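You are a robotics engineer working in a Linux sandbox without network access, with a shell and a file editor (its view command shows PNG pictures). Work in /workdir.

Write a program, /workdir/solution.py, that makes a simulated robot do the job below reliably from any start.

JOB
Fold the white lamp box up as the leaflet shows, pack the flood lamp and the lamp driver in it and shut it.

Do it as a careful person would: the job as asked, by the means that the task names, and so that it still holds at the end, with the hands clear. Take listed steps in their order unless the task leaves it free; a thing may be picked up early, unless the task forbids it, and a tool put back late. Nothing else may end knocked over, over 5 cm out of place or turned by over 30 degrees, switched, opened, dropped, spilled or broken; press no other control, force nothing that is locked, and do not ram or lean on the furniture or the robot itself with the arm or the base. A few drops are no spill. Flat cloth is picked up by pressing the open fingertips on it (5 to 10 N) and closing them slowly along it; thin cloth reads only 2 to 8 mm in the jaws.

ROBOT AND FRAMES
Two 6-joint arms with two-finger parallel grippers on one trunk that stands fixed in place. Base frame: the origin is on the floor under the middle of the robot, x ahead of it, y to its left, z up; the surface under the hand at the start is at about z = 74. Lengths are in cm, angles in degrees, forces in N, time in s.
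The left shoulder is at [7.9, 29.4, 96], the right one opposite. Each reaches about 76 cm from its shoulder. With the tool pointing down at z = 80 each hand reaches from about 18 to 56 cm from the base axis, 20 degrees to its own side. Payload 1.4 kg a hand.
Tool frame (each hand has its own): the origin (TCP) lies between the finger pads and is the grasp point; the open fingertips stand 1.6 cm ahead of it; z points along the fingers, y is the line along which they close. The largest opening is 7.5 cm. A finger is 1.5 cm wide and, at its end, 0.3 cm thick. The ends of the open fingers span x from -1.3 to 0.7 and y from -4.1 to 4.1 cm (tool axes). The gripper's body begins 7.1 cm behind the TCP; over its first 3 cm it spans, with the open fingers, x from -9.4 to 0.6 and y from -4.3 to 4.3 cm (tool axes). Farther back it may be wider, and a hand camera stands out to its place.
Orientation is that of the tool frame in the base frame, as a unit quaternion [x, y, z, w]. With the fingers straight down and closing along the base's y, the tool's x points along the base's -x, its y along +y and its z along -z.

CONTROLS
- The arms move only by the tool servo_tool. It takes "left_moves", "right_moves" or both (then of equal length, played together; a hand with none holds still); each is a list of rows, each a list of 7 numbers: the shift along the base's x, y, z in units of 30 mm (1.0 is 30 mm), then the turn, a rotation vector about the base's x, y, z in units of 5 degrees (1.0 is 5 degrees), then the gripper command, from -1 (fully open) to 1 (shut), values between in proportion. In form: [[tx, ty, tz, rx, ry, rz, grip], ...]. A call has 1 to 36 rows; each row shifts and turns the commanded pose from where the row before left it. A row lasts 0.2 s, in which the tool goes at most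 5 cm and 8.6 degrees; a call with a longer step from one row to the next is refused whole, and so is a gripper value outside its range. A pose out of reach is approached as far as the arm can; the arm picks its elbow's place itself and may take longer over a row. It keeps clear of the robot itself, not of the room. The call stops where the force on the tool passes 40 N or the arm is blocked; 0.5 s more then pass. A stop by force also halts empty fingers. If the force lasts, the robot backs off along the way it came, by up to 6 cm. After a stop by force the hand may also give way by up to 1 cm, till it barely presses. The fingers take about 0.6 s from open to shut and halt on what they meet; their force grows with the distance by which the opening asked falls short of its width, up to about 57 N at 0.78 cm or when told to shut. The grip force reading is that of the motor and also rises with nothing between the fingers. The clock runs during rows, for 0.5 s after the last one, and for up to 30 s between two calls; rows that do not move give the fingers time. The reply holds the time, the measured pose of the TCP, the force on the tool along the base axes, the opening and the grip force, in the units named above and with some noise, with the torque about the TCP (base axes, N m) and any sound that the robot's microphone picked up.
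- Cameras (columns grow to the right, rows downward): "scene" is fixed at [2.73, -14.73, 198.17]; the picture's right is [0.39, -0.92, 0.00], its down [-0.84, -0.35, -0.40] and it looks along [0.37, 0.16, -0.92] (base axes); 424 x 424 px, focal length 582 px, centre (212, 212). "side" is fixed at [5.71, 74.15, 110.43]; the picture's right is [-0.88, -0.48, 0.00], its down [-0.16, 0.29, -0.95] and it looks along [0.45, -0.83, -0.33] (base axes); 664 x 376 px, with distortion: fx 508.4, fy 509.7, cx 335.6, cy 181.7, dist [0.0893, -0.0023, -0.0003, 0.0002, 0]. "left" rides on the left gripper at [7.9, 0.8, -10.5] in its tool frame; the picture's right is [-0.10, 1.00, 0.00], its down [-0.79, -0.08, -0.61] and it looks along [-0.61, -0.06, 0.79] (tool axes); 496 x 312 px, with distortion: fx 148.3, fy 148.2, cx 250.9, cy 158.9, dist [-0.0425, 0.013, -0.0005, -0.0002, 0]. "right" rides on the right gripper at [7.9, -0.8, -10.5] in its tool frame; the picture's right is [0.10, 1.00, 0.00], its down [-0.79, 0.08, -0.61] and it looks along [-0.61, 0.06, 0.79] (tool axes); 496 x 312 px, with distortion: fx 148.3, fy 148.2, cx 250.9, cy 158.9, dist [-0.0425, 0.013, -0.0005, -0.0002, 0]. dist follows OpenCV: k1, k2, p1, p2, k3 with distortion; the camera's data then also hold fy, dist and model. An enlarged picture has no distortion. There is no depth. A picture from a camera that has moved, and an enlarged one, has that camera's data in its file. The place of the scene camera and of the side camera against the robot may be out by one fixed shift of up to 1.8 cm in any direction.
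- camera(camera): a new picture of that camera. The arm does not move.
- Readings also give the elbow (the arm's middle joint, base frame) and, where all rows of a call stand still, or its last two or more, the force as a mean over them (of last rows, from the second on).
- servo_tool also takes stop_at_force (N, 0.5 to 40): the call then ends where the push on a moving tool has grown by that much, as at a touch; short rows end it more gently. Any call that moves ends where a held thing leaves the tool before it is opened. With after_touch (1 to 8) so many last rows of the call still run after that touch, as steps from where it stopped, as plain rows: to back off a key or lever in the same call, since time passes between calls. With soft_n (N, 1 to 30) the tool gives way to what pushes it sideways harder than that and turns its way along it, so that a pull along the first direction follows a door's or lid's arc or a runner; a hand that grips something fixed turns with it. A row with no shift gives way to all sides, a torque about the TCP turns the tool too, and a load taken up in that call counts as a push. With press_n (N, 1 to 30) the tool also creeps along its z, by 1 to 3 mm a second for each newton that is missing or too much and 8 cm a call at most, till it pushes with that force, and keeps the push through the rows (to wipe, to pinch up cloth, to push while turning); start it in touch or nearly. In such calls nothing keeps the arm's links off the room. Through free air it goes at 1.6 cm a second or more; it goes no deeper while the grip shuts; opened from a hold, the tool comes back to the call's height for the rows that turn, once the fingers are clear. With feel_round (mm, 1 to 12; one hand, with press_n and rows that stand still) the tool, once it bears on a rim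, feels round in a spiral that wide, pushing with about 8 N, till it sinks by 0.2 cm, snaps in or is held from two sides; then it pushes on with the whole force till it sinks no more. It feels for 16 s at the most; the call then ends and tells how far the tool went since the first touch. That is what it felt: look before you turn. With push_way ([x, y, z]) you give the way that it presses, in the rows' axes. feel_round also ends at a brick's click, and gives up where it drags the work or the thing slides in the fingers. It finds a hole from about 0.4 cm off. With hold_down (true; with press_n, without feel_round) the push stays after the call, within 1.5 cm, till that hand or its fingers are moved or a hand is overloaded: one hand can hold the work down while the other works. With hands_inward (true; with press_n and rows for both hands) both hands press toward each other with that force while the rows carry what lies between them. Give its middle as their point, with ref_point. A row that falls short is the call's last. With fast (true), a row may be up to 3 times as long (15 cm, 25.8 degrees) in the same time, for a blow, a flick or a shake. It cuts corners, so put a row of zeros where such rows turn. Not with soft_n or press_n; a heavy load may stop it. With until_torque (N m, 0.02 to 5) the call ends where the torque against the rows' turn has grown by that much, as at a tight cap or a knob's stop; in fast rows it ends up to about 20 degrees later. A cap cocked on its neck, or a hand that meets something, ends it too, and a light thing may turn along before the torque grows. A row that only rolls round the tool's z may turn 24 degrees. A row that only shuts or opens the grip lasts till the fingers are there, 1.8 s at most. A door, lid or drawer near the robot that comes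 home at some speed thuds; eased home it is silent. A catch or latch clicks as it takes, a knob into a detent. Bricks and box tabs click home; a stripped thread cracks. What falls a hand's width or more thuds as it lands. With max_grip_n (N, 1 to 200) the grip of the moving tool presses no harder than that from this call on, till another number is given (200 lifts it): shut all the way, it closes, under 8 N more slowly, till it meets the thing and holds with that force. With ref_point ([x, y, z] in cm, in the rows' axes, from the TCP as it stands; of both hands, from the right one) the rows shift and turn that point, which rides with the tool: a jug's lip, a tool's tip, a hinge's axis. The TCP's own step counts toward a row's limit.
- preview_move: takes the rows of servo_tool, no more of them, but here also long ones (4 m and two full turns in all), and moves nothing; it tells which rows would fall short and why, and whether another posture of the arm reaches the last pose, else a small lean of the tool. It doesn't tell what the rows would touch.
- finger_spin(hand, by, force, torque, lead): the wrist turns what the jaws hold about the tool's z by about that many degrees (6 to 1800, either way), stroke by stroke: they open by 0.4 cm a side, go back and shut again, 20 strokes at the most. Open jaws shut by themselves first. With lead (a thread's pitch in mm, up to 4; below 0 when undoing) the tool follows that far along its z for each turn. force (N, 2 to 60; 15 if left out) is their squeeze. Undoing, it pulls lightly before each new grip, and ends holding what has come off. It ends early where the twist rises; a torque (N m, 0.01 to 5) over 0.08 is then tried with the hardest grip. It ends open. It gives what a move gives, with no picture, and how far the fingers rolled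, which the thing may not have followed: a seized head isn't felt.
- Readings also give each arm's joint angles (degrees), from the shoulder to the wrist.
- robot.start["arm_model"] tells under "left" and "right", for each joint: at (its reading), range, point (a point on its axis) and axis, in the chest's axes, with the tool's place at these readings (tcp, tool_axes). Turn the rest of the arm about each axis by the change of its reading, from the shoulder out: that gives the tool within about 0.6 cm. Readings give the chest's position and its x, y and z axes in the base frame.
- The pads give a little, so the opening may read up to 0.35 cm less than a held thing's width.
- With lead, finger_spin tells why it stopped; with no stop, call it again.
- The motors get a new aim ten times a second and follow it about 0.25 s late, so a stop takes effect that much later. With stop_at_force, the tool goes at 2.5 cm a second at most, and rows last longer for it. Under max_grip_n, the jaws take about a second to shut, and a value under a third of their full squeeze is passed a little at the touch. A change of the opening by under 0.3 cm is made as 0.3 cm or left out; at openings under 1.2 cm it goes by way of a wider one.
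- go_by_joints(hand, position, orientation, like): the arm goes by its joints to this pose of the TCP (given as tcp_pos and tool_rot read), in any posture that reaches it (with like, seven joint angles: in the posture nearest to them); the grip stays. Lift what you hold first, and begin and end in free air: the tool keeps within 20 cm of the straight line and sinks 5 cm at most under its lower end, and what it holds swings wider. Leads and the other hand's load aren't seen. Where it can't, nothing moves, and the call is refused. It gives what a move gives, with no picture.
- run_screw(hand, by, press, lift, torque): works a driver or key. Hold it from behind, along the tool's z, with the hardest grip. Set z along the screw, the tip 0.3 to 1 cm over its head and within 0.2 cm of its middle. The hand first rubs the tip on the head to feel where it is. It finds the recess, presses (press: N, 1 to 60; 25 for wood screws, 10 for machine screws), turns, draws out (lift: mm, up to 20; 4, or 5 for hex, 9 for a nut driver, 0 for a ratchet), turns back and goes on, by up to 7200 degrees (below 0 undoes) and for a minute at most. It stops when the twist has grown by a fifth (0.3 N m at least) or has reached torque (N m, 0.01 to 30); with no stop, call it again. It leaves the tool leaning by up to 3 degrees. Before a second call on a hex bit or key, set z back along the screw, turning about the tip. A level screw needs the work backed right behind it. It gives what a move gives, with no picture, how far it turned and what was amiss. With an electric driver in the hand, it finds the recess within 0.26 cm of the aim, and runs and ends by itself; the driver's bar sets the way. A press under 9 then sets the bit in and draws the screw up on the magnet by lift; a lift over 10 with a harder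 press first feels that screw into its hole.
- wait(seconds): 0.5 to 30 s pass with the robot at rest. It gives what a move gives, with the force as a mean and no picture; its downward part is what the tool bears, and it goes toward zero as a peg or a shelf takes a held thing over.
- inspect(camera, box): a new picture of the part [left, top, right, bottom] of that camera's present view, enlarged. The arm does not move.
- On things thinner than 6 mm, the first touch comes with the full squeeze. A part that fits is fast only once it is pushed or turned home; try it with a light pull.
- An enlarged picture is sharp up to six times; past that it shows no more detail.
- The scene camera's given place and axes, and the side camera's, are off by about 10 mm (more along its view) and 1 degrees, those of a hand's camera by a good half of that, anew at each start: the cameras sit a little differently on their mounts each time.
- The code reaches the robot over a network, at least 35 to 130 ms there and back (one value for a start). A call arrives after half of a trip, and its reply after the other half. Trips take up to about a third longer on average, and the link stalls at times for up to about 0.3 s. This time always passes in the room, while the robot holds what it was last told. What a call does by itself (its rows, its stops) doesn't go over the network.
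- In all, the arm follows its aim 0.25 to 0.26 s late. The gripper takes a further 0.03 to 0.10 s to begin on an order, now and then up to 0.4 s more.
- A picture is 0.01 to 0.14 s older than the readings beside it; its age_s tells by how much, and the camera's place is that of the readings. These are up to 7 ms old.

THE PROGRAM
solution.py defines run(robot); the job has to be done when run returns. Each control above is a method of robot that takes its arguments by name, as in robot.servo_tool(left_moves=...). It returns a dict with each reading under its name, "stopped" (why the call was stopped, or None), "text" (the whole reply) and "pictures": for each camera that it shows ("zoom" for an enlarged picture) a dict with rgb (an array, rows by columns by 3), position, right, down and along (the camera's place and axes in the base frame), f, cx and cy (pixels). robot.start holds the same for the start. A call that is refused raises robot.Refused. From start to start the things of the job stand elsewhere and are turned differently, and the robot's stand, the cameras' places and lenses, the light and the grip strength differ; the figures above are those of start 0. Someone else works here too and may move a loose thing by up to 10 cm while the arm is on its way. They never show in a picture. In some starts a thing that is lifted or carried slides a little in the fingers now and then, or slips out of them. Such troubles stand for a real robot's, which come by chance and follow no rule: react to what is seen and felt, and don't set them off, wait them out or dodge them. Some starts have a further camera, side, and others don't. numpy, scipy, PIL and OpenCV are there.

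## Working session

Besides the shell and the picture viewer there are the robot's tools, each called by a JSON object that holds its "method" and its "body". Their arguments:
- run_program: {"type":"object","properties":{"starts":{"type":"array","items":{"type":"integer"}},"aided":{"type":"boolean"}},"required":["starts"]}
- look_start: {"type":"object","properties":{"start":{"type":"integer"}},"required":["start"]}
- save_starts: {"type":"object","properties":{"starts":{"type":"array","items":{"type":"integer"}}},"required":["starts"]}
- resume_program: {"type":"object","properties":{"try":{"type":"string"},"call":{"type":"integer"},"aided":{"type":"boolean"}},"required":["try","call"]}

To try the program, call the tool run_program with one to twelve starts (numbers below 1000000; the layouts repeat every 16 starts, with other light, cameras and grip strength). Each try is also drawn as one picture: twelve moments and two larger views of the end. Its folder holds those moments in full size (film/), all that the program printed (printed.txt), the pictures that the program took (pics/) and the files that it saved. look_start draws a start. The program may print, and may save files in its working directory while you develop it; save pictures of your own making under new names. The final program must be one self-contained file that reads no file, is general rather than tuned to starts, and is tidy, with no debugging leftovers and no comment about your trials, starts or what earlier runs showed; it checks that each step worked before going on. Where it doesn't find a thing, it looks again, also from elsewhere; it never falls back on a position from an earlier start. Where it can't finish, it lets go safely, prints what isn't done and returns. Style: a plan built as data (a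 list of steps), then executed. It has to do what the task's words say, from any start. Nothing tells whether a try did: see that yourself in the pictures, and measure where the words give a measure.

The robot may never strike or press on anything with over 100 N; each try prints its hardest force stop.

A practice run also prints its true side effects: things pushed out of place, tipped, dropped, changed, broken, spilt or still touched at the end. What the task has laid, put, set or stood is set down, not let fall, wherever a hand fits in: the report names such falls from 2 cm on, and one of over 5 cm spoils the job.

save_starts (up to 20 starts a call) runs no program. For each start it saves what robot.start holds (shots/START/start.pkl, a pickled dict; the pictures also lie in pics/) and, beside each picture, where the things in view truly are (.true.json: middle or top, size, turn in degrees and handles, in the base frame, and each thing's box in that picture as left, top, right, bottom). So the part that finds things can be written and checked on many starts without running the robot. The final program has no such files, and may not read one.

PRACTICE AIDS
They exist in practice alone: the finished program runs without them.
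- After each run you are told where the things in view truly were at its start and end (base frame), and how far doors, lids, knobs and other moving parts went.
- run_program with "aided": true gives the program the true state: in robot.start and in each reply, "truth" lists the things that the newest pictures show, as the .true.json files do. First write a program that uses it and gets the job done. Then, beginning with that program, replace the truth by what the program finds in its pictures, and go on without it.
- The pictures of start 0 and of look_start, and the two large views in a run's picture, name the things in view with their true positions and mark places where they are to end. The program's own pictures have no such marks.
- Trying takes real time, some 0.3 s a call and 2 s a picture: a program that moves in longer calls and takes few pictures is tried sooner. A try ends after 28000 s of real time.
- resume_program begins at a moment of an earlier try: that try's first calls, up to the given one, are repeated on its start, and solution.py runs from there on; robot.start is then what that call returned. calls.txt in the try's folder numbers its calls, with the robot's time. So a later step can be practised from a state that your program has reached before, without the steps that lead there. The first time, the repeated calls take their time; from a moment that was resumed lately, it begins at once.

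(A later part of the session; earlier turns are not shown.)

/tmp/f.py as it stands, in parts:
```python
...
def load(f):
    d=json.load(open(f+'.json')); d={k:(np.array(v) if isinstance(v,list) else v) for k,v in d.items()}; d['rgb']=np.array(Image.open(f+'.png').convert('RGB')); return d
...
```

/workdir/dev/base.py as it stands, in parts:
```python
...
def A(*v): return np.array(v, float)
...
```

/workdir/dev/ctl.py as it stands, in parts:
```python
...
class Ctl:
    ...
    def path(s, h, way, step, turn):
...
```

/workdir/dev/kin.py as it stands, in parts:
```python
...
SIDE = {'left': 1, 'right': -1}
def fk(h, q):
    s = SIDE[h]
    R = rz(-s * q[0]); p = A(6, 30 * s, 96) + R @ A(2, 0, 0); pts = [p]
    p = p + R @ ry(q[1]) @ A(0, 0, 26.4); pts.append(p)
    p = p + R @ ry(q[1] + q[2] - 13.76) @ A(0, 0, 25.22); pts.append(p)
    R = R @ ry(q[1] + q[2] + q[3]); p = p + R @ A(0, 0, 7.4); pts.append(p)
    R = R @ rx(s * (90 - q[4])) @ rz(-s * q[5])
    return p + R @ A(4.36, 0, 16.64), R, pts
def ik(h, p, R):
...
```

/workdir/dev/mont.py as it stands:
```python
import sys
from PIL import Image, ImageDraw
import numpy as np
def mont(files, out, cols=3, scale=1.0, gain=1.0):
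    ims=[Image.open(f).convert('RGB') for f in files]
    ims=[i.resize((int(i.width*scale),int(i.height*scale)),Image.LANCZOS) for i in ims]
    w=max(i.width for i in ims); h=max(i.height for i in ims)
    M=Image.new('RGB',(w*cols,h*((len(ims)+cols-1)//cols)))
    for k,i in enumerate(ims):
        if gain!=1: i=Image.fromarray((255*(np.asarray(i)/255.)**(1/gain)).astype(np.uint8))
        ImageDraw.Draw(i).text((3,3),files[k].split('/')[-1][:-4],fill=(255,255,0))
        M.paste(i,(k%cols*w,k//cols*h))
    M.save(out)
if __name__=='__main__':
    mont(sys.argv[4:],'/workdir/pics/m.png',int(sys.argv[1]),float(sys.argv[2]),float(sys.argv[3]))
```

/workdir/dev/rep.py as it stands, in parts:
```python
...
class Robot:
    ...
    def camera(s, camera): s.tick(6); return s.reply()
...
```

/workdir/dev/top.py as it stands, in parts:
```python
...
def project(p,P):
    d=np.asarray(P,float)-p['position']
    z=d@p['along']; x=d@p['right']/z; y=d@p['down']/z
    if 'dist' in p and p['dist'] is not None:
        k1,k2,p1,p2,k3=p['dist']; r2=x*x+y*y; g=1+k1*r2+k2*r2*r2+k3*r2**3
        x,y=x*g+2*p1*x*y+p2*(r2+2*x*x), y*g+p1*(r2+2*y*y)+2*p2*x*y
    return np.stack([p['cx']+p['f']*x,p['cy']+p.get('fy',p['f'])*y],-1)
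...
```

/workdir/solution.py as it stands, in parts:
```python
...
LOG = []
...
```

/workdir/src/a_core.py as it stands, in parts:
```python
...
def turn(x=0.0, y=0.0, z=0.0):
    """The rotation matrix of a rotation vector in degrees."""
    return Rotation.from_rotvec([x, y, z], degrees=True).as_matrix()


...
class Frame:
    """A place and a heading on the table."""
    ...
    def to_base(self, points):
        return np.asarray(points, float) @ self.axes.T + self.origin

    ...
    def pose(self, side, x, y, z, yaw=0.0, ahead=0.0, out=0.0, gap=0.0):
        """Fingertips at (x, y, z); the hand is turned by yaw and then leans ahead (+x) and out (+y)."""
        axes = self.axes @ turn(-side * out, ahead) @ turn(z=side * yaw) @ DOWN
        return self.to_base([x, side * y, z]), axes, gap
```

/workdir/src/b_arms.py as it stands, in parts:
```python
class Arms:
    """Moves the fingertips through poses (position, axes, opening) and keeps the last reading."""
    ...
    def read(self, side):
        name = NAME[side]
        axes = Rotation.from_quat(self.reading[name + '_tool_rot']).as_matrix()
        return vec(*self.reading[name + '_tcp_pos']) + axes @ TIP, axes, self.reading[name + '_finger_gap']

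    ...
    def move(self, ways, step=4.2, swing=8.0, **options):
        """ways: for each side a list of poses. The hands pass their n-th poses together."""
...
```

View /workdir/pics/m.png

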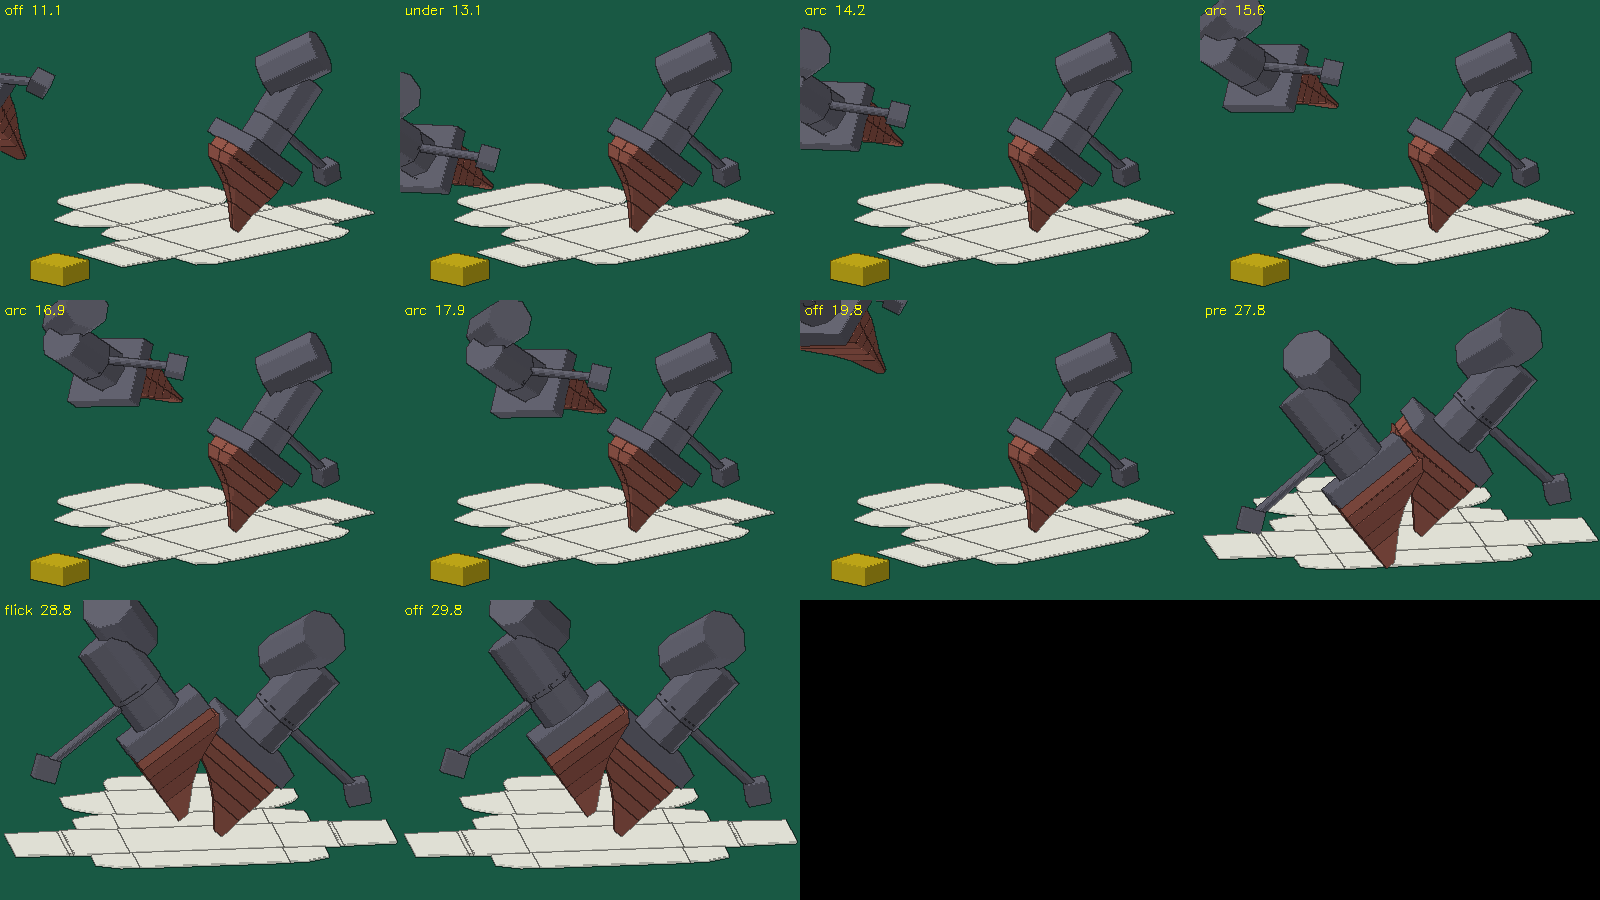

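```bash
cd /workdir && cat > dev/e10.py <<'E'
import pickle
def run(robot):
    a = Arms(robot); F = Frame(35, -6, 0); LOG = []; rng = np.random.default_rng(1)
    def go(tag, L, R, pic=False, **k):
        old = dict(a.aim); ok = a.move({s: [F.pose(s, *w)] for s, w in ((1, L), (-1, R)) if w}, **k)
        e = dict(tag=tag, old=old, aim=dict(a.aim), ok=ok, r={k: v for k, v in a.reading.items() if k != 'pictures'})
        if not ok: print(tag, L, R, [l for l in a.reading['text'].split('\n') if not l.startswith(('left', 'right', 'chest', 'clock'))])
        if pic:
            for c in ('left', 'right') + (('scene',) if pic > 1 else ()):
                r = robot.camera(camera=c); e[c] = r['pictures'][c]; e[c + '_r'] = {k: v for k, v in r.items() if k != 'pictures'}
        LOG.append(e); pickle.dump(LOG, open('log.pkl', 'wb'))
    for i, w in enumerate([(0, 16, 18, 0, 0, 0), (-4, 14, 8, 0, 0, 0), (-2, 18, 3, 0, 0, 0), (0, 12, 10, -90, 0, 35), (-6, 10, 3, -90, 7, 35), (4, 14, 9, -45, 0, 20), (6, 14, 10, 0, -25, 0), (0, 12, 4, 0, -25, 10),
                           (6, 16, 12, 20, -10, 55), (10, 14, 4, 20, -10, 55), (8, 20, 10, 55, -7, 0), (4, 22, 3, 55, -7, 0), (-4, 18, 15, 0, 0, 20)]):
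        go('free', w, w, pic=1 + (i % 4 == 0))
    for i in range(14):
        w = (rng.uniform(-5, 8), rng.uniform(14, 24), rng.uniform(4, 14), rng.uniform(-40, 30), rng.uniform(-15, 10), rng.uniform(0, 25)); go('free', w, w)
    for o in ((0, 0, 0),):
        L = lambda dx, dy, z: (-3 + dx, 25 + dy, z) + o
        go('free', L(0, 0, 4), L(0, 0, 4))
        for d in ((0, 0, 1), (0, 0, -1), (0, 0, -2), (0, 0, -3), (2, 0, -3), (4, 0, -3), (0, 0, -3), (-2, 0, -3), (-4, 0, -3), (0, 0, -3), (0, 2, -3), (0, 4, -3), (0, 0, -3), (0, -2, -3), (0, -4, -3), (0, 0, -3), (0, 0, -2), (0, 0, -1), (0, 0, 0), (0, 0, 1), (0, 0, 3)):
            go('press', L(*d), L(*d), step=2, pic=d in ((4, 0, -3), (-4, 0, -3), (0, 4, -3), (0, -4, -3), (0, 0, 1)))
E
cat src/a_core.py src/b_arms.py dev/e10.py > solution.py
```

```text
(no output)
```

{"method": "run_program", "body": {"starts": [6,22], "aided": true}}

```text
start 6: the program ran to its end; ended at 67 s after 91 calls; force stops 1, the hardest at 40 N; side effects: none; picture: runs/015_start6/film.png
truly, at the start (base frame, cm): white lamp box middle [36.3, -8.8, 74.1], turned -78.0 degrees; flood lamp middle [45.5, 28.2, 75.2], turned -37.0 degrees; white lamp box inside top [36.7, -8.8, 74.2], turned -78.0 degrees; lamp driver middle [42.7, -39.7, 74.9], turned -148.0 degrees; red plug middle [37.2, 54.6, 74.6], turned -90.0 degrees; red lead middle [27.9, 56.9, 74.3]; red plug middle [37.2, 59.3, 74.6], turned -90.0 degrees; white lamp box right inner wall middle [40.0, -26.8, 74.1], turned to -0.0 degrees (shut 90.0, open 0.0); white lamp box right front ear middle [30.6, -20.8, 74.1], turned to -0.0 degrees (shut 90.0, open 0.0); white lamp box right wall top middle [39.3, -23.6, 74.1], turned to -0.0 degrees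 (shut 90.0, open 0.0); white lamp box right outer wall middle [38.7, -20.3, 74.1], turned to -0.0 degrees (shut 90.0, open 0.0); white lamp box left inner wall middle [32.6, 9.1, 74.1], turned to -0.0 degrees (shut 90.0, open 0.0); white lamp box left wall top middle [33.3, 5.9, 74.1], turned to -0.0 degrees (shut 90.0, open 0.0); white lamp box front wall middle [28.3, -10.5, 74.1], turned to 0.0 degrees (shut 90.0, open 0.0); white lamp box right back ear middle [46.3, -17.6, 74.1], turned to 0.0 degrees (shut 90.0, open 0.0)
truly, at the end (base frame, cm): white lamp box middle [36.3, -8.8, 74.1], turned -78.0 degrees; flood lamp middle [45.5, 28.2, 75.2], turned -37.0 degrees; white lamp box inside top [36.7, -8.8, 74.2], turned -78.0 degrees; lamp driver middle [42.7, -39.7, 74.9], turned -148.0 degrees; white lamp box right inner wall middle [40.0, -26.8, 74.1], turned to -0.0 degrees (shut 90.0, open 0.0); white lamp box right front ear middle [30.6, -20.8, 74.1], turned to -0.0 degrees (shut 90.0, open 0.0); white lamp box left inner wall middle [32.6, 9.1, 74.1], turned to -0.0 degrees (shut 90.0, open 0.0); white lamp box right wall top middle [39.3, -23.6, 74.1], turned to -0.0 degrees (shut 90.0, open 0.0); white lamp box right outer wall middle [38.7, -20.3, 74.1], turned to -0.0 degrees (shut 90.0, open 0.0); white lamp box left wall top middle [33.3, 5.9, 74.1], turned to -0.0 degrees (shut 90.0, open 0.0); white lamp box left outer wall middle [33.9, 2.6, 74.1], turned to -0.0 degrees (shut 90.0, open 0.0); white lamp box left back ear middle [42.0, 3.1, 74.1], turned to 0.0 degrees (shut 90.0, open 0.0); white lamp box right back ear middle [46.3, -17.6, 74.1], turned to 0.0 degrees (shut 90.0, open 0.0); white lamp box left front ear middle [26.3,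 -0.1, 74.1], turned to -0.0 degrees (shut 90.0, open 0.0); white lamp box front wall middle [28.3, -10.5, 74.1], turned to 0.0 degrees (shut 90.0, open 0.0); white lamp box left lid wing middle [50.3, 4.3, 74.1], turned to 0.0 degrees (shut 90.0, open 0.0)
truly, parts that move: white lamp box right inner wall turns from 90 (shut) to 0 (open) degrees: -0 at the start, -0 to -0 on the way, -0 at the end; white lamp box right front ear turns from 90 (shut) to 0 (open) degrees: -0 at the start, -0 to -0 on the way, -0 at the end; white lamp box right wall top turns from 90 (shut) to 0 (open) degrees: -0 at the start, -0 to -0 on the way, -0 at the end; white lamp box right outer wall turns from 90 (shut) to 0 (open) degrees: -0 at the start, -0 to -0 on the way, -0 at the end; white lamp box left inner wall turns from 90 (shut) to 0 (open) degrees: -0 at the start, -0 to -0 on the way, -0 at the end; white lamp box left wall top turns from 90 (shut) to 0 (open) degrees: -0 at the start, -0 to -0 on the way, -0 at the end; white lamp box front wall turns from 90 (shut) to 0 (open) degrees: 0 at the start, 0 to 0 on the way, 0 at the end; white lamp box right back ear turns from 90 (shut) to 0 (open) degrees: 0 at the start, 0 to 0 on the way, 0 at the end
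press (-3, 25, -1, 0, 0, 0) (-3, 25, -1, 0, 0, 0) ['stops so far: 1, the hardest at 40 N', 'stopped in row 1 (left hand): the force on the tool passed its limit at 40 N (the readings are from after the stop); the commanded pose is now the measured one']

start 22: the program ran to its end; ended at 67 s after 91 calls; force stops 1, the hardest at 40 N; side effects: none; picture: runs/015_start22/film.png
truly, at the start (base frame, cm): white lamp box middle [36.3, -8.8, 74.1], turned -78.0 degrees; flood lamp middle [45.5, 28.2, 75.2], turned -37.0 degrees; white lamp box inside top [36.7, -8.8, 74.2], turned -78.0 degrees; lamp driver middle [42.7, -39.7, 74.9], turned -148.0 degrees; white lamp box right front ear middle [30.6, -20.8, 74.1], turned to -0.0 degrees (shut 90.0, open 0.0); white lamp box right outer wall middle [38.7, -20.3, 74.1], turned to -0.0 degrees (shut 90.0, open 0.0); white lamp box right wall top middle [39.3, -23.6, 74.1], turned to -0.0 degrees (shut 90.0, open 0.0); white lamp box right inner wall middle [40.0, -26.8, 74.1], turned to -0.0 degrees (shut 90.0, open 0.0); white lamp box front wall middle [28.3, -10.5, 74.1], turned to 0.0 degrees (shut 90.0, open 0.0); white lamp box right back ear middle [46.3, -17.6, 74.1], turned to 0.0 degrees (shut 90.0, open 0.0); white lamp box back wall middle [44.3, -7.2, 74.1], turned to -0.0 degrees (shut 90.0, open 0.0); red plug middle [37.2, 54.6, 74.6], turned -90.0 degrees; red lead middle [27.9, 56.9, 74.3]; white lamp box right lid wing middle [54.3, -15.4, 74.1], turned to 0.0 degrees (shut 90.0, open 0.0); white lamp box left front ear middle [26.3, -0.1, 74.1], turned to -0.0 degrees (shut 90.0, open 0.0); red plug middle [37.2, 59.3, 74.6], turned -90.0 degrees
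truly, at the end (base frame, cm): white lamp box middle [36.3, -8.8, 74.1], turned -78.0 degrees; flood lamp middle [45.5, 28.2, 75.2], turned -37.0 degrees; white lamp box inside top [36.7, -8.8, 74.2], turned -78.0 degrees; lamp driver middle [42.7, -39.7, 74.9], turned -148.0 degrees; white lamp box right inner wall middle [40.0, -26.8, 74.1], turned to -0.0 degrees (shut 90.0, open 0.0); white lamp box right front ear middle [30.6, -20.8, 74.1], turned to -0.0 degrees (shut 90.0, open 0.0); white lamp box left inner wall middle [32.6, 9.1, 74.1], turned to -0.0 degrees (shut 90.0, open 0.0); white lamp box right wall top middle [39.3, -23.6, 74.1], turned to -0.0 degrees (shut 90.0, open 0.0); white lamp box right outer wall middle [38.7, -20.3, 74.1], turned to -0.0 degrees (shut 90.0, open 0.0); white lamp box left wall top middle [33.3, 5.9, 74.1], turned to -0.0 degrees (shut 90.0, open 0.0); white lamp box left outer wall middle [33.9, 2.6, 74.1], turned to -0.0 degrees (shut 90.0, open 0.0); white lamp box left back ear middle [42.0, 3.1, 74.1], turned to 0.0 degrees (shut 90.0, open 0.0); white lamp box right back ear middle [46.3, -17.6, 74.1], turned to 0.0 degrees (shut 90.0, open 0.0); white lamp box left front ear middle [26.3, -0.1, 74.1], turned to -0.0 degrees (shut 90.0, open 0.0); white lamp box front wall middle [28.3, -10.5, 74.1], turned to 0.0 degrees (shut 90.0, open 0.0); white lamp box left lid wing middle [50.3, 4.3, 74.1], turned to 0.0 degrees (shut 90.0, open 0.0)
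truly, parts that move: white lamp box right front ear turns from 90 (shut) to 0 (open) degrees: -0 at the start, -0 to -0 on the way, -0 at the end; white lamp box right outer wall turns from 90 (shut) to 0 (open) degrees: -0 at the start, -0 to -0 on the way, -0 at the end; white lamp box right wall top turns from 90 (shut) to 0 (open) degrees: -0 at the start, -0 to -0 on the way, -0 at the end; white lamp box right inner wall turns from 90 (shut) to 0 (open) degrees: -0 at the start, -0 to -0 on the way, -0 at the end; white lamp box front wall turns from 90 (shut) to 0 (open) degrees: 0 at the start, 0 to 0 on the way, 0 at the end; white lamp box right back ear turns from 90 (shut) to 0 (open) degrees: 0 at the start, 0 to 0 on the way, 0 at the end; white lamp box back wall turns from 90 (shut) to 0 (open) degrees: -0 at the start, -0 to -0 on the way, -0 at the end; white lamp box right lid wing turns from 90 (shut) to 0 (open) degrees: 0 at the start, 0 to 0 on the way, 0 at the end
press (-3, 25, -1, 0, 0, 0) (-3, 25, -1, 0, 0, 0) ['stops so far: 1, the hardest at 40 N', 'stopped in row 1 (left hand): the force on the tool passed its limit at 40 N (the readings are from after the stop); the commanded pose is now the measured one']
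```

```bash
ls -la --time-style=full-iso /workdir/runs/01[56]*/ | grep -v '^total'
```

```text
/workdir/runs/015_start22/:
drwxr-xr-x  4 agent agent     4096 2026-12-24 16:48:12.541783907 +0000 .
drwxr-xr-x 17 agent agent     4096 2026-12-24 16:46:39.173788100 +0000 ..
-rw-r--r--  1 agent agent     1717 1970-01-01 00:00:00.000000000 +0000 calls.txt
drwxr-xr-x  2 agent agent     4096 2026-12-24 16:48:12.533783907 +0000 film
-rw-r--r--  1 agent agent  1184763 1970-01-01 00:00:00.000000000 +0000 film.png
-rw-r--r--  1 agent agent 20239738 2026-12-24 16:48:06.269784188 +0000 log.pkl
drwxr-xr-x  2 agent agent     4096 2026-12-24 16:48:05.622282247 +0000 pics
-rw-r--r--  1 agent agent      254 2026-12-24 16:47:43.943428322 +0000 printed.txt
-rw-r--r--  1 agent agent     6173 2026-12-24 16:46:39.182148076 +0000 solution.py

/workdir/runs/015_start6/:
drwxr-xr-x  4 agent agent     4096 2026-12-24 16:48:11.673783946 +0000 .
drwxr-xr-x 17 agent agent     4096 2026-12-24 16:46:39.173788100 +0000 ..
-rw-r--r--  1 agent agent     1717 1970-01-01 00:00:00.000000000 +0000 calls.txt
drwxr-xr-x  2 agent agent     4096 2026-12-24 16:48:11.665783946 +0000 film
-rw-r--r--  1 agent agent  1137699 1970-01-01 00:00:00.000000000 +0000 film.png
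-rw-r--r--  1 agent agent 20239512 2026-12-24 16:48:05.625784217 +0000 log.pkl
drwxr-xr-x  2 agent agent     4096 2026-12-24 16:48:04.960161956 +0000 pics
-rw-r--r--  1 agent agent      254 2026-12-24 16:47:43.581446376 +0000 printed.txt
-rw-r--r--  1 agent agent     6173 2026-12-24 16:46:38.665808904 +0000 solution.py
```

```bash
cd /workdir
cat > /tmp/fit.py <<'E'
exec(open('dev/base.py').read()+open('dev/kin.py').read())
TIP=A(0.05,0,1.6)
def jac(h,q):
    p,R,_=fk(h,q); J=np.zeros((6,6))
    for i in range(6):
        d=np.zeros(6); d[i]=0.01; p1,R1,_=fk(h,q+d)
        J[:3,i]=(p1-p)/100/np.radians(0.01); J[3:,i]=Rot.from_matrix(R1@R.T).as_rotvec()/np.radians(0.01)
    return J
for st in (6,22):
  L=pickle.load(open(f'runs/015_start{st}/log.pkl','rb'))
  for h,s in SIDE.items():
    Q=lambda a: ik(h,a[0]-a[1]@TIP,a[1])[0]
    E=[];D=[]
    for e in L:
        if e['tag']!='free': continue
        q=ik(h,*pose(e['r'],h))[0]; E.append(Q(e['aim'][s])-q); D.append(Q(e['aim'][s])-Q(e['old'][s]))
    E=np.array(E);D=np.array(D)
    print(st,h,' '.join(f"J{j+1} +{E[D[:,j]>4,j].mean():.2f}({E[D[:,j]>4,j].std():.2f}) {E[D[:,j]<-4,j].mean():.2f}({E[D[:,j]<-4,j].std():.2f})|" for j in range(6)))
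L=pickle.load(open(f'runs/015_start6/log.pkl','rb'))
h,s='right',-1
for e in L:
    if e['tag']!='press': continue
    p,R=pose(e['r'],h); q=ik(h,p,R)[0]; qc=ik(h,e['aim'][s][0]-e['aim'][s][1]@TIP,e['aim'][s][1])[0]
    tau=-jac(h,q).T@np.r_[e['r'][h+'_wrist_force'],e['r'][h+'_ft_torque']]
    print(e['aim'][s][0].round(1),(p+R@TIP).round(2),np.array(e['r'][h+'_wrist_force']),'e',(qc-q).round(1),'tau',tau.round(1))
E
python3 /tmp/fit.py
```

```text
6 left J1 +0.05(0.25) -0.18(0.21)| J2 +0.95(0.35) -1.18(0.27)| J3 +0.52(0.65) -0.67(0.48)| J4 +1.27(0.90) -1.76(1.31)| J5 +1.11(0.29) -1.20(0.61)| J6 +1.18(0.45) -1.71(0.44)|
6 right J1 +0.03(0.25) -0.35(0.30)| J2 +0.85(0.36) -0.99(0.43)| J3 +0.48(0.51) -0.97(0.41)| J4 +1.53(0.55) -1.53(0.91)| J5 +1.15(0.38) -1.50(0.48)| J6 +1.36(0.52) -1.68(0.51)|
22 left J1 +0.10(0.26) -0.41(0.15)| J2 +1.00(0.31) -1.25(0.40)| J3 +0.55(0.44) -0.89(0.38)| J4 +1.44(0.59) -1.54(1.09)| J5 +0.95(0.31) -1.33(0.70)| J6 +1.12(0.53) -1.62(0.33)|
22 right J1 +0.10(0.09) -0.37(0.08)| J2 +0.86(0.30) -0.91(0.29)| J3 +0.13(0.55) -0.96(0.36)| J4 +1.52(0.53) -1.44(0.76)| J5 +1.18(0.35) -1.44(0.55)| J6 +1.43(0.58) -1.70(0.48)|
[ 32. -31.  75.] [ 32.08 -30.6   75.35] [0.1 0.6 0.8] e [-0.5  0.5  0.4 -0.9  0.7  0.5] tau [-0.2  0.2  0.1 -0.   0.1 -0. ]
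[ 32.3 -30.6  73.9] [ 32.29 -30.56  73.9 ] [ 0.3 -0.7  4.7] e [0. 0. 0. 0. 0. 0.] tau [ 0.2  1.2  0.7 -0.1 -0.1  0. ]
[ 32. -31.  72.] [ 32.29 -30.63  73.75] [-1.1  1.3 16.6] e [-0.4  3.1  0.9 -3.8  0.7  0.5] tau [-0.4  3.9  1.5 -0.9  0.2 -0. ]
[ 32. -31.  71.] [ 32.3  -30.64  73.67] [-0.8  0.7 24.7] e [-0.5  4.6  1.4 -6.1  0.6  0.4] tau [-0.2  6.   2.6 -1.1  0.1  0. ]
[ 34. -31.  71.] [ 32.37 -30.63  73.72] [-2.1  0.2 22. ] e [-0.3  4.3  0.4 -8.4  0.7  0.5] tau [-0.1  5.   1.5 -1.7  0.1 -0. ]
[ 36. -31.  71.] [ 32.4  -30.6   73.71] [-4.5  0.8 19.5] e [ -0.3   3.4  -0.2 -11.    0.6   0.5] tau [-0.3  3.9 -0.1 -2.5  0.1  0. ]
[ 32. -31.  71.] [ 32.3  -30.62  73.69] [ 0.8  1.  25. ] e [-0.4  3.8  2.6 -7.6  0.7  0.3] tau [-0.3  6.4  3.2 -0.9  0.2 -0. ]
[ 30. -31.  71.] [ 31.99 -30.66  73.64] [ 2.2  1.5 25.9] e [-0.6  4.5  2.9 -5.   0.5  0.1] tau [-0.5  6.5  3.9 -0.5  0.3 -0. ]
[ 28. -31.  71.] [ 31.92 -30.69  73.7 ] [ 2.2  1.3 28.2] e [-0.6  5.1  3.5 -2.4  0.7  0.1] tau [-0.4  7.   4.5 -0.1  0.3 -0. ]
[ 32. -31.  71.] [ 32.3  -30.64  73.68] [-0.4  0.6 25. ] e [-0.4  4.9  1.  -5.7  0.6  0.3] tau [-0.2  6.1  2.8 -1.   0.2 -0. ]
[ 32. -33.  71.] [ 32.35 -30.83  73.73] [-1.   5.3 25.3] e [-1.5  4.6  1.4 -6.4  4.2 -2.4] tau [-1.4  6.1  2.4 -1.3  1.1 -0.3]
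[ 32. -35.  71.] [ 32.41 -31.    73.77] [-0.9  7.7 25.1] e [-2.1  4.4  1.2 -6.5  8.8 -3.6] tau [-2.1  5.9  2.1 -1.5  1.9 -0.4]
[ 32. -31.  71.] [ 32.34 -30.61  73.71] [ 0.8  1.2 25.3] e [ 0.5  4.3  2.  -6.8  2.3  0.9] tau [-0.4  6.5  3.3 -0.9  0.4 -0.1]
[ 32. -29.  71.] [ 32.27 -30.26  73.65] [ 1.2 -2.4 26.2] e [ 1.   4.2  1.8 -6.7 -2.2  1.9] tau [ 0.6  6.7  3.5 -0.8 -0.6  0.1]
[ 32. -27.  71.] [ 32.22 -30.1   73.61] [ 0.4 -6.6 21.5] e [ 1.6  4.3  1.2 -6.1 -6.7  2.9] tau [ 1.7  5.3  2.4 -0.9 -1.6  0.4]
[ 32. -31.  71.] [ 32.3  -30.66  73.65] [-0.4  1.1 26.1] e [-0.7  4.4  1.7 -6.4 -0.2 -1.2] tau [-0.3  6.5  3.  -1.1  0.2 -0.1]
[ 32. -31.  72.] [ 32.3  -30.62  73.76] [ 1.1  1.8 16.7] e [-0.5  2.7  1.5 -4.4  0.2 -1. ] tau [-0.5  4.4  2.5 -0.4  0.3 -0.1]
[ 32. -31.  73.] [ 32.3  -30.64  73.82] [ 1.6  0.2 10. ] e [-0.4  1.   1.1 -2.3  0.3 -0.9] tau [-0.   2.8  1.9 -0.   0.1 -0. ]
[ 32. -31.  74.] [ 32.29 -30.64  73.91] [0.9 1.7 2.9] e [-0.4 -0.3  0.3  0.3  0.4 -0.8] tau [-0.5  0.9  0.7  0.1  0.3 -0. ]
[ 32. -31.  75.] [ 32.13 -30.81  74.52] [ 1.3  0.8 -0.8] e [-0.1 -0.9 -0.1  1.2  0.3 -0.5] tau [-0.2  0.1  0.5  0.4  0.2 -0.1]
[ 32. -31.  77.] [ 31.78 -30.81  76.38] [ 0.1  0.6 -1. ] e [-0.1 -0.6 -1.1  1.7  0.3 -0.5] tau [-0.2 -0.2 -0.1  0.1  0.1 -0. ]
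```

```bash
cd /workdir && ls runs/015_start6/pics/*.png | head -40 | tr '\n' ' ' | sed 's/runs.015_start6.pics.//g'; python3 dev/mont.py 3 1.0 1.0 $(ls runs/015_start6/pics/*_left.png | sed -n '2p;3p;6p;8p;10p;12p') $(ls runs/015_start22/pics/*_right.png | sed -n '2p;5p;9p')
```

```text
000_left.png 000_right.png 000_scene.png 000_side.png 002_left.png 003_right.png 004_scene.png 006_left.png 007_right.png 009_left.png 010_right.png 013_left.png 014_right.png 016_left.png 017_right.png 018_scene.png 020_left.png 021_right.png 023_left.png 024_right.png 027_left.png 028_right.png 030_left.png 031_right.png 032_scene.png 034_left.png 035_right.png 037_left.png 038_right.png 040_left.png 041_right.png 044_left.png 045_right.png 046_scene.png 067_left.png 068_right.png 075_left.png 076_right.png 080_left.png 081_right.png 
```

View /workdir/pics/m.png

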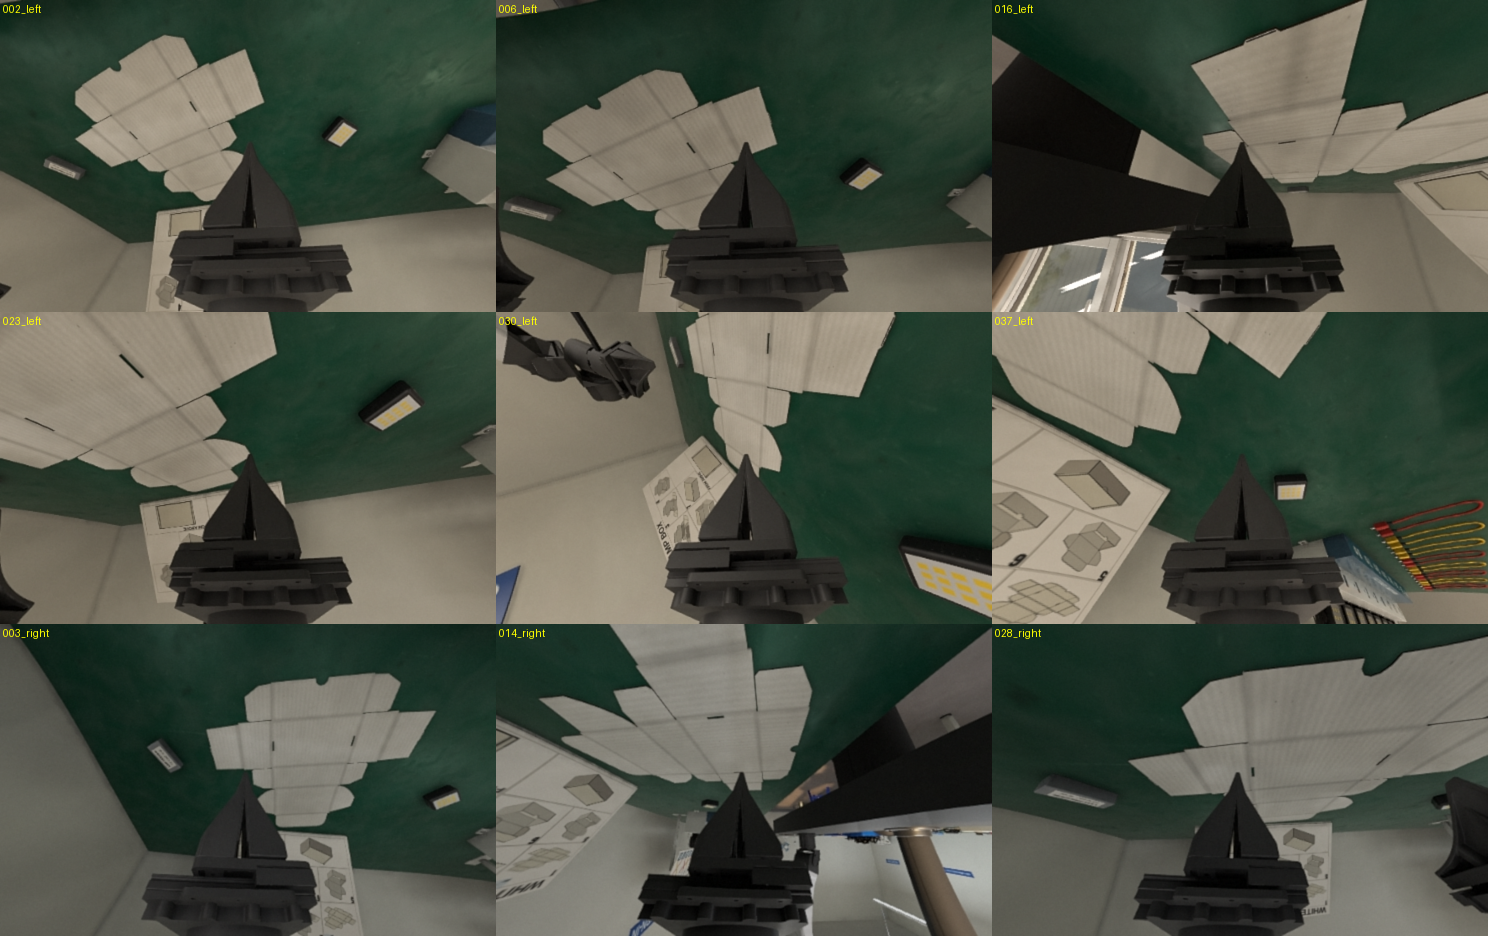

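```bash
cd /workdir && cat > src/c_model.py <<'E'
CARD = 0.15
HALF_WIDTH, HALF_LENGTH, HEIGHT = 5.1, 8.58, 6.19
EAR_HINGE, WING_HINGE, LID_DEPTH = 8.35, 7.75, 9.93


def mirrored(points, sx=1, sy=1):
    return [(sx * x, sy * y) for x, y in points]


def symmetric(half):
    return half + mirrored(half[::-1], sy=-1)


def cut_pattern():
    """The flat blank: for each panel its parent, a point on its crease, its outward way and its outline."""
    ear = [(5.3, 8.35), (5.3, 12.5), (5.7, 12.93), (9.6, 12.93), (11.05, 10.45), (11.15, 8.35)]
    wing = [(11.5, 7.75), (11.8, 9.2), (12.6, 10.5), (14.1, 12.1), (15.8, 12.98), (19.05, 12.98), (20.9, 7.75)]
    corner = [(24.55 + 2.3 * sin(a), 5.03 + 2.3 * cos(a)) for a in (0, 30, 60, 90)]
    notch = [(-11.27, 1.05), (-10.53, 0.74), (-10.22, 0.0)]
    panels = {
        'floor': (None, None, None, symmetric([(-5.1, 8.58), (5.1, 8.58)])),
        'back': ('floor', (5.1, 0), (1, 0), symmetric([(5.1, 8.35), (11.3, 8.35)])),
        'front': ('floor', (-5.1, 0), (-1, 0), symmetric([(-5.1, 8.35), (-11.27, 8.35)] + notch)),
        'lid': ('back', (11.3, 0), (1, 0), symmetric([(11.3, 7.75), (21.23, 7.75)])),
        'tuck': ('lid', (21.23, 0), (1, 0), symmetric([(21.23, 7.33)] + corner))}
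    for side, name in NAME.items():
        for part, parent, crease, outline in (
                ('front ear', 'front', 8.35, mirrored(ear, sx=-1)),
                ('back ear', 'back', 8.35, ear),
                ('wing', 'lid', 7.75, wing),
                ('outer', 'floor', 8.58, [(5.2, 8.58), (5.2, 14.77), (-5.2, 14.77), (-5.2, 8.58)]),
                ('top', name + ' outer', 14.77, [(4.9, 14.77), (4.9, 15.26), (-4.9, 15.26), (-4.9, 14.77)]),
                ('inner', name + ' top', 15.26, [(4.9, 15.26), (4.65, 21.15), (-4.65, 21.15), (-4.9, 15.26)])):
            panels[f'{name} {part}'] = (parent, (0, side * crease), (0, side), mirrored(outline, sy=side))
    return panels


PANELS = cut_pattern()
E
cat > dev/pnp.py <<'E'
import pickle,sys
for p in ('a_core','c_model'): exec(open(f'/workdir/src/{p}.py').read())
sys.path.insert(0,'/workdir/dev'); from top import project
from scipy.ndimage import map_coordinates
np.set_printoptions(precision=2, suppress=True, linewidth=200)
def outline(step=0.35):
    P=[];N=[]; polys={k:np.array(v[3],np.float32) for k,v in PANELS.items()}
    for k,Q in polys.items():
        sg=np.sign(cv2.contourArea(Q,True))
        for a,b in zip(Q,np.roll(Q,-1,0)):
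            L=np.linalg.norm(b-a)
            if L<.3: continue
            n=sg*np.array([b[1]-a[1],a[0]-b[0]])/L
            for t in (np.arange(int(L/step+.5))+.5)/int(L/step+.5):
                p=a+(b-a)*t
                if all(cv2.pointPolygonTest(O,tuple(map(float,p+n*.6)),True)<-.4 for O in polys.values()): P.append(p);N.append(n)
    return np.c_[P,np.full(len(P),.1)],np.c_[N,np.zeros(len(P))]
OP,ON=outline()
def moved(pic,d):
    R=turn(*d[3:]); return {**pic,'position':pic['position']+d[:3],**{k:R@pic[k] for k in ('right','down','along')}}
def fit(pic,F,d=None):
    im=pic['rgb'].astype(float); H,W=im.shape[:2]; red=im[...,0]; green=(im[...,1]-red)/(im[...,1]+red+6)
    P=F.to_base(OP); N=ON@F.axes.T; d=np.zeros(6) if d is None else d
    for w in (22,16,10,6,3,3):
        c=moved(pic,d); uv=project(c,P); T=project(c,P+np.cross([0,0,1],N)*.05)-uv; n=np.c_[T[:,1],-T[:,0]]; n/=np.linalg.norm(n,axis=1)[:,None]; n*=np.sign(((project(c,P+N*.05)-uv)*n).sum(1))[:,None]
        v=P-c['position']; ok=(v@c['along']>.45*np.linalg.norm(v,axis=1))&(uv>4).all(1)&(uv<[W-5,H-5]).all(1)
        s=np.arange(-w-3,w+3.1,.5); S=uv[:,None]+n[:,None]*s[:,None]; r=map_coordinates(red,[S[...,1]-.5,S[...,0]-.5],order=1,mode='nearest'); g=map_coordinates(green,[S[...,1]-.5,S[...,0]-.5],order=1,mode='nearest')
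        sc=(r[:,4:-8]-r[:,8:-4])*(g[:,12:]>.12)*(g[:,:-12]<.06)*(r[:,:-12]>60); k=np.argmax(sc*(1-.5*abs(s[6:-6])/w),1); i=np.arange(len(k)); ok&=sc[i,k]>25
        gr=np.stack([np.maximum(r[i,k+6+j-1]-r[i,k+6+j+1],0) for j in range(-4,5)],1)**2; off=s[6:-6][k]+(gr*np.arange(-4,5)).sum(1)/(gr.sum(1)+1e-9)*.5
        tg=uv+n*off[:,None]
        res=least_squares(lambda d:np.r_[((project(moved(pic,d),P[ok])-tg[ok])*n[ok]).sum(1),d*[.3,.3,.3,.1,.1,.1]],d,loss='cauchy',f_scale=max(.4,w/8)); d=res.x
    return d,ok.sum(),np.median(abs(res.fun)),tg[ok],project(moved(pic,d),P)
if __name__=='__main__':
    F=Frame(36.3,-8.8,12); OUT=[]
    for st in (6,22):
        L=pickle.load(open(f'/workdir/runs/015_start{st}/log.pkl','rb'))
        for h in ('left','right'):
            for e in L:
                if h not in e: continue
                pic=e[h]; d,n,res,_,_=fit(pic,F); r=e[h+'_r']; R=Rotation.from_quat(r[h+'_tool_rot']).as_matrix(); tip=np.array(r[h+'_tcp_pos'])+R@TIP
                dt=d[:3]+(turn(*d[3:])-np.eye(3))@(tip-pic['position'])
                OUT.append((st,h,e['tag'],r,d,dt,n,res,{k:v for k,v in pic.items() if k!='rgb'}))
                if st==6 or h=='left': print(st,h[0],e['tag'][0],np.round(np.delete(r[h+'_joint angles'],2)).astype(int),'tip',dt,'rot',d[3:].round(1),'tool',(d[3:]@R).round(1),n,round(res,2))
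    pickle.dump(OUT,open('/tmp/pnp.pkl','wb'))
E
python3 dev/pnp.py
```

```text
Traceback (most recent call last):
  File "/workdir/dev/pnp.py", line 40, in <module>
    pic=e[h]; d,n,res,_,_=fit(pic,F); r=e[h+'_r']; R=Rotation.from_quat(r[h+'_tool_rot']).as_matrix(); tip=np.array(r[h+'_tcp_pos'])+R@TIP
                                                                        ~^^^^^^^^^^^^^^^
KeyError: 'left_tool_rot'
```

```bash
cd /workdir && sed -i "s/r=e\[h+'_r'\]/r=e['r']/" dev/pnp.py && python3 dev/pnp.py
```

```text
6 l f [31 25 83 71 90 30] tip [ 0.36  0.24 -0.7 ] rot [ 1.7  0.3 -3.7] tool [-1.7  0.3  3.7] 348 0.18
6 l f [ 37  27 103  52  90  36] tip [ 0.38  0.64 -0.68] rot [ 1.9  0.4 -3.3] tool [-2.   0.4  3.3] 280 0.18
6 l f [ 30  32 108  40  90  32] tip [ 0.35  0.52 -0.62] rot [ 1.7  0.3 -3.1] tool [-1.7  0.2  3.1] 189 0.16
6 l f [ 31  18 119  25  62 -52] tip [ 0.19 -0.41 -0.76] rot [ 1.7 -0.6 -2.6] tool [0.8 1.7 2.5] 303 0.16
6 l f [ 37  23 127  14  60 -49] tip [ 0.35 -0.16 -0.71] rot [ 2.  -0.9 -2.5] tool [0.5 2.3 2.3] 85 0.14
6 l f [ 27  31  94  42  71 -18] tip [ 0.47 -0.23 -0.68] rot [ 1.4 -0.6 -3.3] tool [-0.4  1.4  3.4] 294 0.15
6 l f [ 35  26 104  31 103  31] tip [ 0.55  0.63 -0.86] rot [ 3.1  0.9 -3.1] tool [-1.6  0.9  4. ] 219 0.14
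6 l f [ 39  22 127   9  98  37] tip [ 0.43  0.81 -0.87] rot [ 3.8  0.1 -2.9] tool [-2.4  0.5  4.1] 104 0.1
6 l f [  6  28 116  13  40  36] tip [ 0.53 -0.35 -1.  ] rot [ 2.2 -1.6 -1.2] tool [-1.8 -0.5  2.4] 252 0.16
6 l f [  8  47 106   3  38  40] tip [ 0.49 -0.2  -1.16] rot [ 1.7 -1.4 -1.1] tool [-1.5 -0.3  2. ] 69 0.14
6 l f [18 30 97 46 90 72] tip [ 0.01  0.55 -0.94] rot [ 1.7  0.7 -3.4] tool [-1.4 -0.6  3.6] 161 0.15
6 l f [ 18  30 115  33  92  73] tip [-0.32  0.5  -0.63] rot [ 2.9  1.1 -3.3] tool [-2.4 -1.6  3.5] 133 0.21
6 l f [ 22  12 114  48  72  24] tip [ 0.29  0.16 -0.91] rot [ 1.7 -0.6 -2.6] tool [-1.8  0.3  2.7] 314 0.13
6 l p [ 19  29 121  30  90  19] tip [ 0.19  0.42 -0.47] rot [ 1.3  0.6 -3.1] tool [-1.3  0.6  3.1] 116 0.12
6 l p [ 18  38 112  37  89  18] tip [-0.02  0.23 -0.26] rot [ 0.8  0.8 -3.4] tool [-1.2  0.7  3.3] 112 0.12
6 l p [ 21  27 128  19  92  21] tip [ 0.65  0.49 -0.21] rot [ 1.9 -0.1 -2.8] tool [-1.6 -0.1  3. ] 103 0.1
6 l p [ 15  31 122  25  83  16] tip [ 0.01 -0.1  -0.33] rot [ 0.9  0.3 -3.2] tool [-0.9  0.7  3.1] 109 0.09
6 l p [ 24  35 117  32  97  23] tip [ 0.33  0.84 -0.17] rot [ 2.1  0.8 -3. ] tool [-2.1  0.4  3.1] 95 0.08
6 l p [ 20  31 120  29  91  20] tip [ 0.23  0.31 -0.54] rot [ 1.7  0.4 -3.3] tool [-1.7  0.3  3.3] 102 0.09
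6 r f [14 15 97 67 89 12] tip [ 0.86  0.15 -0.5 ] rot [-2.9  0.5  0.3] tool [ 2.8  0.6 -0.3] 347 0.19
6 r f [ 19  17 119  46  90  18] tip [ 0.97 -0.22 -0.46] rot [-2.9  0.5  0.1] tool [ 2.9  0.6 -0. ] 287 0.18
6 r f [ 11  25 121  34  90  12] tip [ 0.91  0.06 -0.38] rot [-2.6  0.8  0. ] tool [ 2.6  0.8 -0. ] 178 0.18
6 r f [ 10  11 125  36  57 -75] tip [-0.1   0.61 -0.3 ] rot [-2.9  0.8 -0.3] tool [-0.4  3.   0.7] 273 0.16
6 r f [ 16  17 137  24  56 -74] tip [-0.03  0.26 -0.2 ] rot [-3.   0.6 -0.2] tool [-0.3  2.9  0.9] 97 0.13
6 r f [ 11  25 104  44  69 -35] tip [ 0.46  0.76 -0.27] rot [-2.9  0.6  0.3] tool [ 1.5  2.6 -0.2] 301 0.16
6 r f [ 18  15 119  24  96  15] tip [ 0.79  0.04 -0.34] rot [-2.8  1.  -1.1] tool [ 3.   1.  -0.1] 237 0.15
6 r f [ 19  12 141   3  90  19] tip [ 0.85 -0.39 -0.49] rot [-2.9  1.  -0.9] tool [ 3.1  1.  -0.1] 142 0.13
6 r f [-12  35 104  42  37   7] tip [ 0.94  0.7  -0.73] rot [-2.5  2.2  0.4] tool [3.  0.9 1.1] 235 0.12
6 r f [-9 51 97 31 35 12] tip [ 0.84  0.63 -0.67] rot [-2.4  2.5  0.2] tool [3.  0.8 1.5] 107 0.16
6 r f [  0  27 103  44  88  54] tip [ 0.68 -0.42 -0.61] rot [-1.6  2.4 -0.1] tool [2.9 0.1 0. ] 172 0.21
6 r f [ -3  26 119  30  90  53] tip [ 0.5  -0.22 -0.47] rot [-1.6  2.1  0. ] tool [ 2.6 -0.1 -0.1] 148 0.21
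6 r f [ -1   9 117  56  71   1] tip [ 0.81  0.15 -0.67] rot [-2.7  1.4 -0.1] tool [2.7 1.2 0.6] 306 0.14
6 r p [ -1  26 126  28  89  -2] tip [ 0.8   0.43 -0.29] rot [-1.9  1.4  0.5] tool [ 1.9  1.5 -0.5] 75 0.12
6 r p [ -1  36 116  36  89  -2] tip [ 0.67  0.43 -0.21] rot [-1.7 -0.1  0.5] tool [ 1.7 -0.  -0.2] 58 0.13
6 r p [ -2  24 134  16  89  -2] tip [ 1.32  0.58 -0.02] rot [-2.3  0.1 -0. ] tool [ 2.3  0.1 -0.2] 64 0.13
6 r p [ -7  30 125  26  81  -6] tip [ 0.74  0.84 -0.12] rot [-1.3  1.6  0.3] tool [ 1.4  1.6 -0.1] 78 0.15
6 r p [  4  30 125  25  97   3] tip [ 0.83 -0.16  0.01] rot [-2.5 -1.1 -0.6] tool [ 2.5 -1.   0.8] 48 0.09
6 r p [ -2  28 126  26  90  -1] tip [ 0.93  0.48 -0.36] rot [-3.   0.4 -0.1] tool [3.  0.4 0.1] 61 0.11
22 l f [31 26 82 72 90 30] tip [-0.2   0.28 -0.6 ] rot [ 1.7  1.3 -4.6] tool [-1.7  1.3  4.5] 344 0.15
22 l f [ 37  27 103  51  90  36] tip [-0.09  0.68 -0.58] rot [ 1.8  1.3 -4.2] tool [-1.9  1.3  4.2] 282 0.14
22 l f [ 30  32 109  40  90  31] tip [-0.3   0.6  -0.46] rot [ 1.7  1.5 -3.9] tool [-1.8  1.4  3.9] 228 0.17
22 l f [ 31  18 118  26  62 -53] tip [ 0.26 -0.02 -0.91] rot [ 2.4 -1.3 -3.6] tool [0.8 2.5 3.7] 351 0.13
22 l f [ 37  23 127  12  59 -48] tip [ 0.45  0.27 -0.84] rot [ 2.1 -1.5 -3.3] tool [0.5 2.5 3.3] 212 0.13
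22 l f [ 28  32  94  43  72 -17] tip [ 0.09  0.18 -0.75] rot [ 2.1 -0.2 -4.4] tool [-0.4  2.4  4.2] 353 0.12
22 l f [ 35  26 104  31 103  31] tip [-0.01  0.68 -0.84] rot [ 3.6  1.7 -3.8] tool [-1.8  1.8  4.9] 230 0.14
22 l f [ 39  23 126   9  98  36] tip [-0.1   0.96 -0.99] rot [ 4.2  1.  -3.7] tool [-2.5  1.6  4.8] 217 0.13
22 l f [  6  28 117  11  40  37] tip [-0.06 -0.39 -0.95] rot [ 2.2 -2.  -2.4] tool [-1.8  0.3  3.4] 259 0.13
22 l f [  8  47 107   2  38  41] tip [-0.08 -0.18 -1.07] rot [ 1.7 -1.8 -2.2] tool [-1.5  0.4  3. ] 199 0.11
22 l f [18 30 97 46 91 72] tip [-0.49  0.23 -0.84] rot [ 1.4  1.4 -4.2] tool [-1.8  0.3  4.3] 165 0.14
22 l f [ 18  30 115  32  92  73] tip [-0.8   0.13 -0.52] rot [ 2.2  1.7 -4.2] tool [-2.5 -0.6  4.4] 138 0.19
22 l f [ 21  12 114  48  72  25] tip [-0.19  0.22 -0.84] rot [ 1.7 -0.  -3.7] tool [-1.8  1.1  3.5] 317 0.12
22 l p [ 20  29 120  31  90  20] tip [-0.34  0.43 -0.36] rot [ 1.3  1.4 -4. ] tool [-1.3  1.5  4. ] 212 0.1
22 l p [ 18  38 112  37  88  18] tip [-0.53  0.25 -0.07] rot [ 0.5  1.8 -4.4] tool [-1.1  1.8  4.3] 206 0.16
22 l p [ 22  27 128  19  92  21] tip [ 0.15  0.46 -0.18] rot [ 1.9  0.7 -3.8] tool [-1.4  0.7  4. ] 175 0.1
22 l p [ 15  31 123  24  82  16] tip [-0.46 -0.03 -0.23] rot [ 0.6  1.  -4.3] tool [-0.7  1.6  4.1] 221 0.11
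22 l p [ 25  34 117  31  96  24] tip [-0.16  0.84 -0.08] rot [ 1.9  1.9 -4. ] tool [-1.8  1.4  4.2] 151 0.15
22 l p [ 20  31 120  29  90  20] tip [-0.26  0.3  -0.47] rot [ 1.3  1.2 -4.2] tool [-1.3  1.2  4.2] 178 0.1
```

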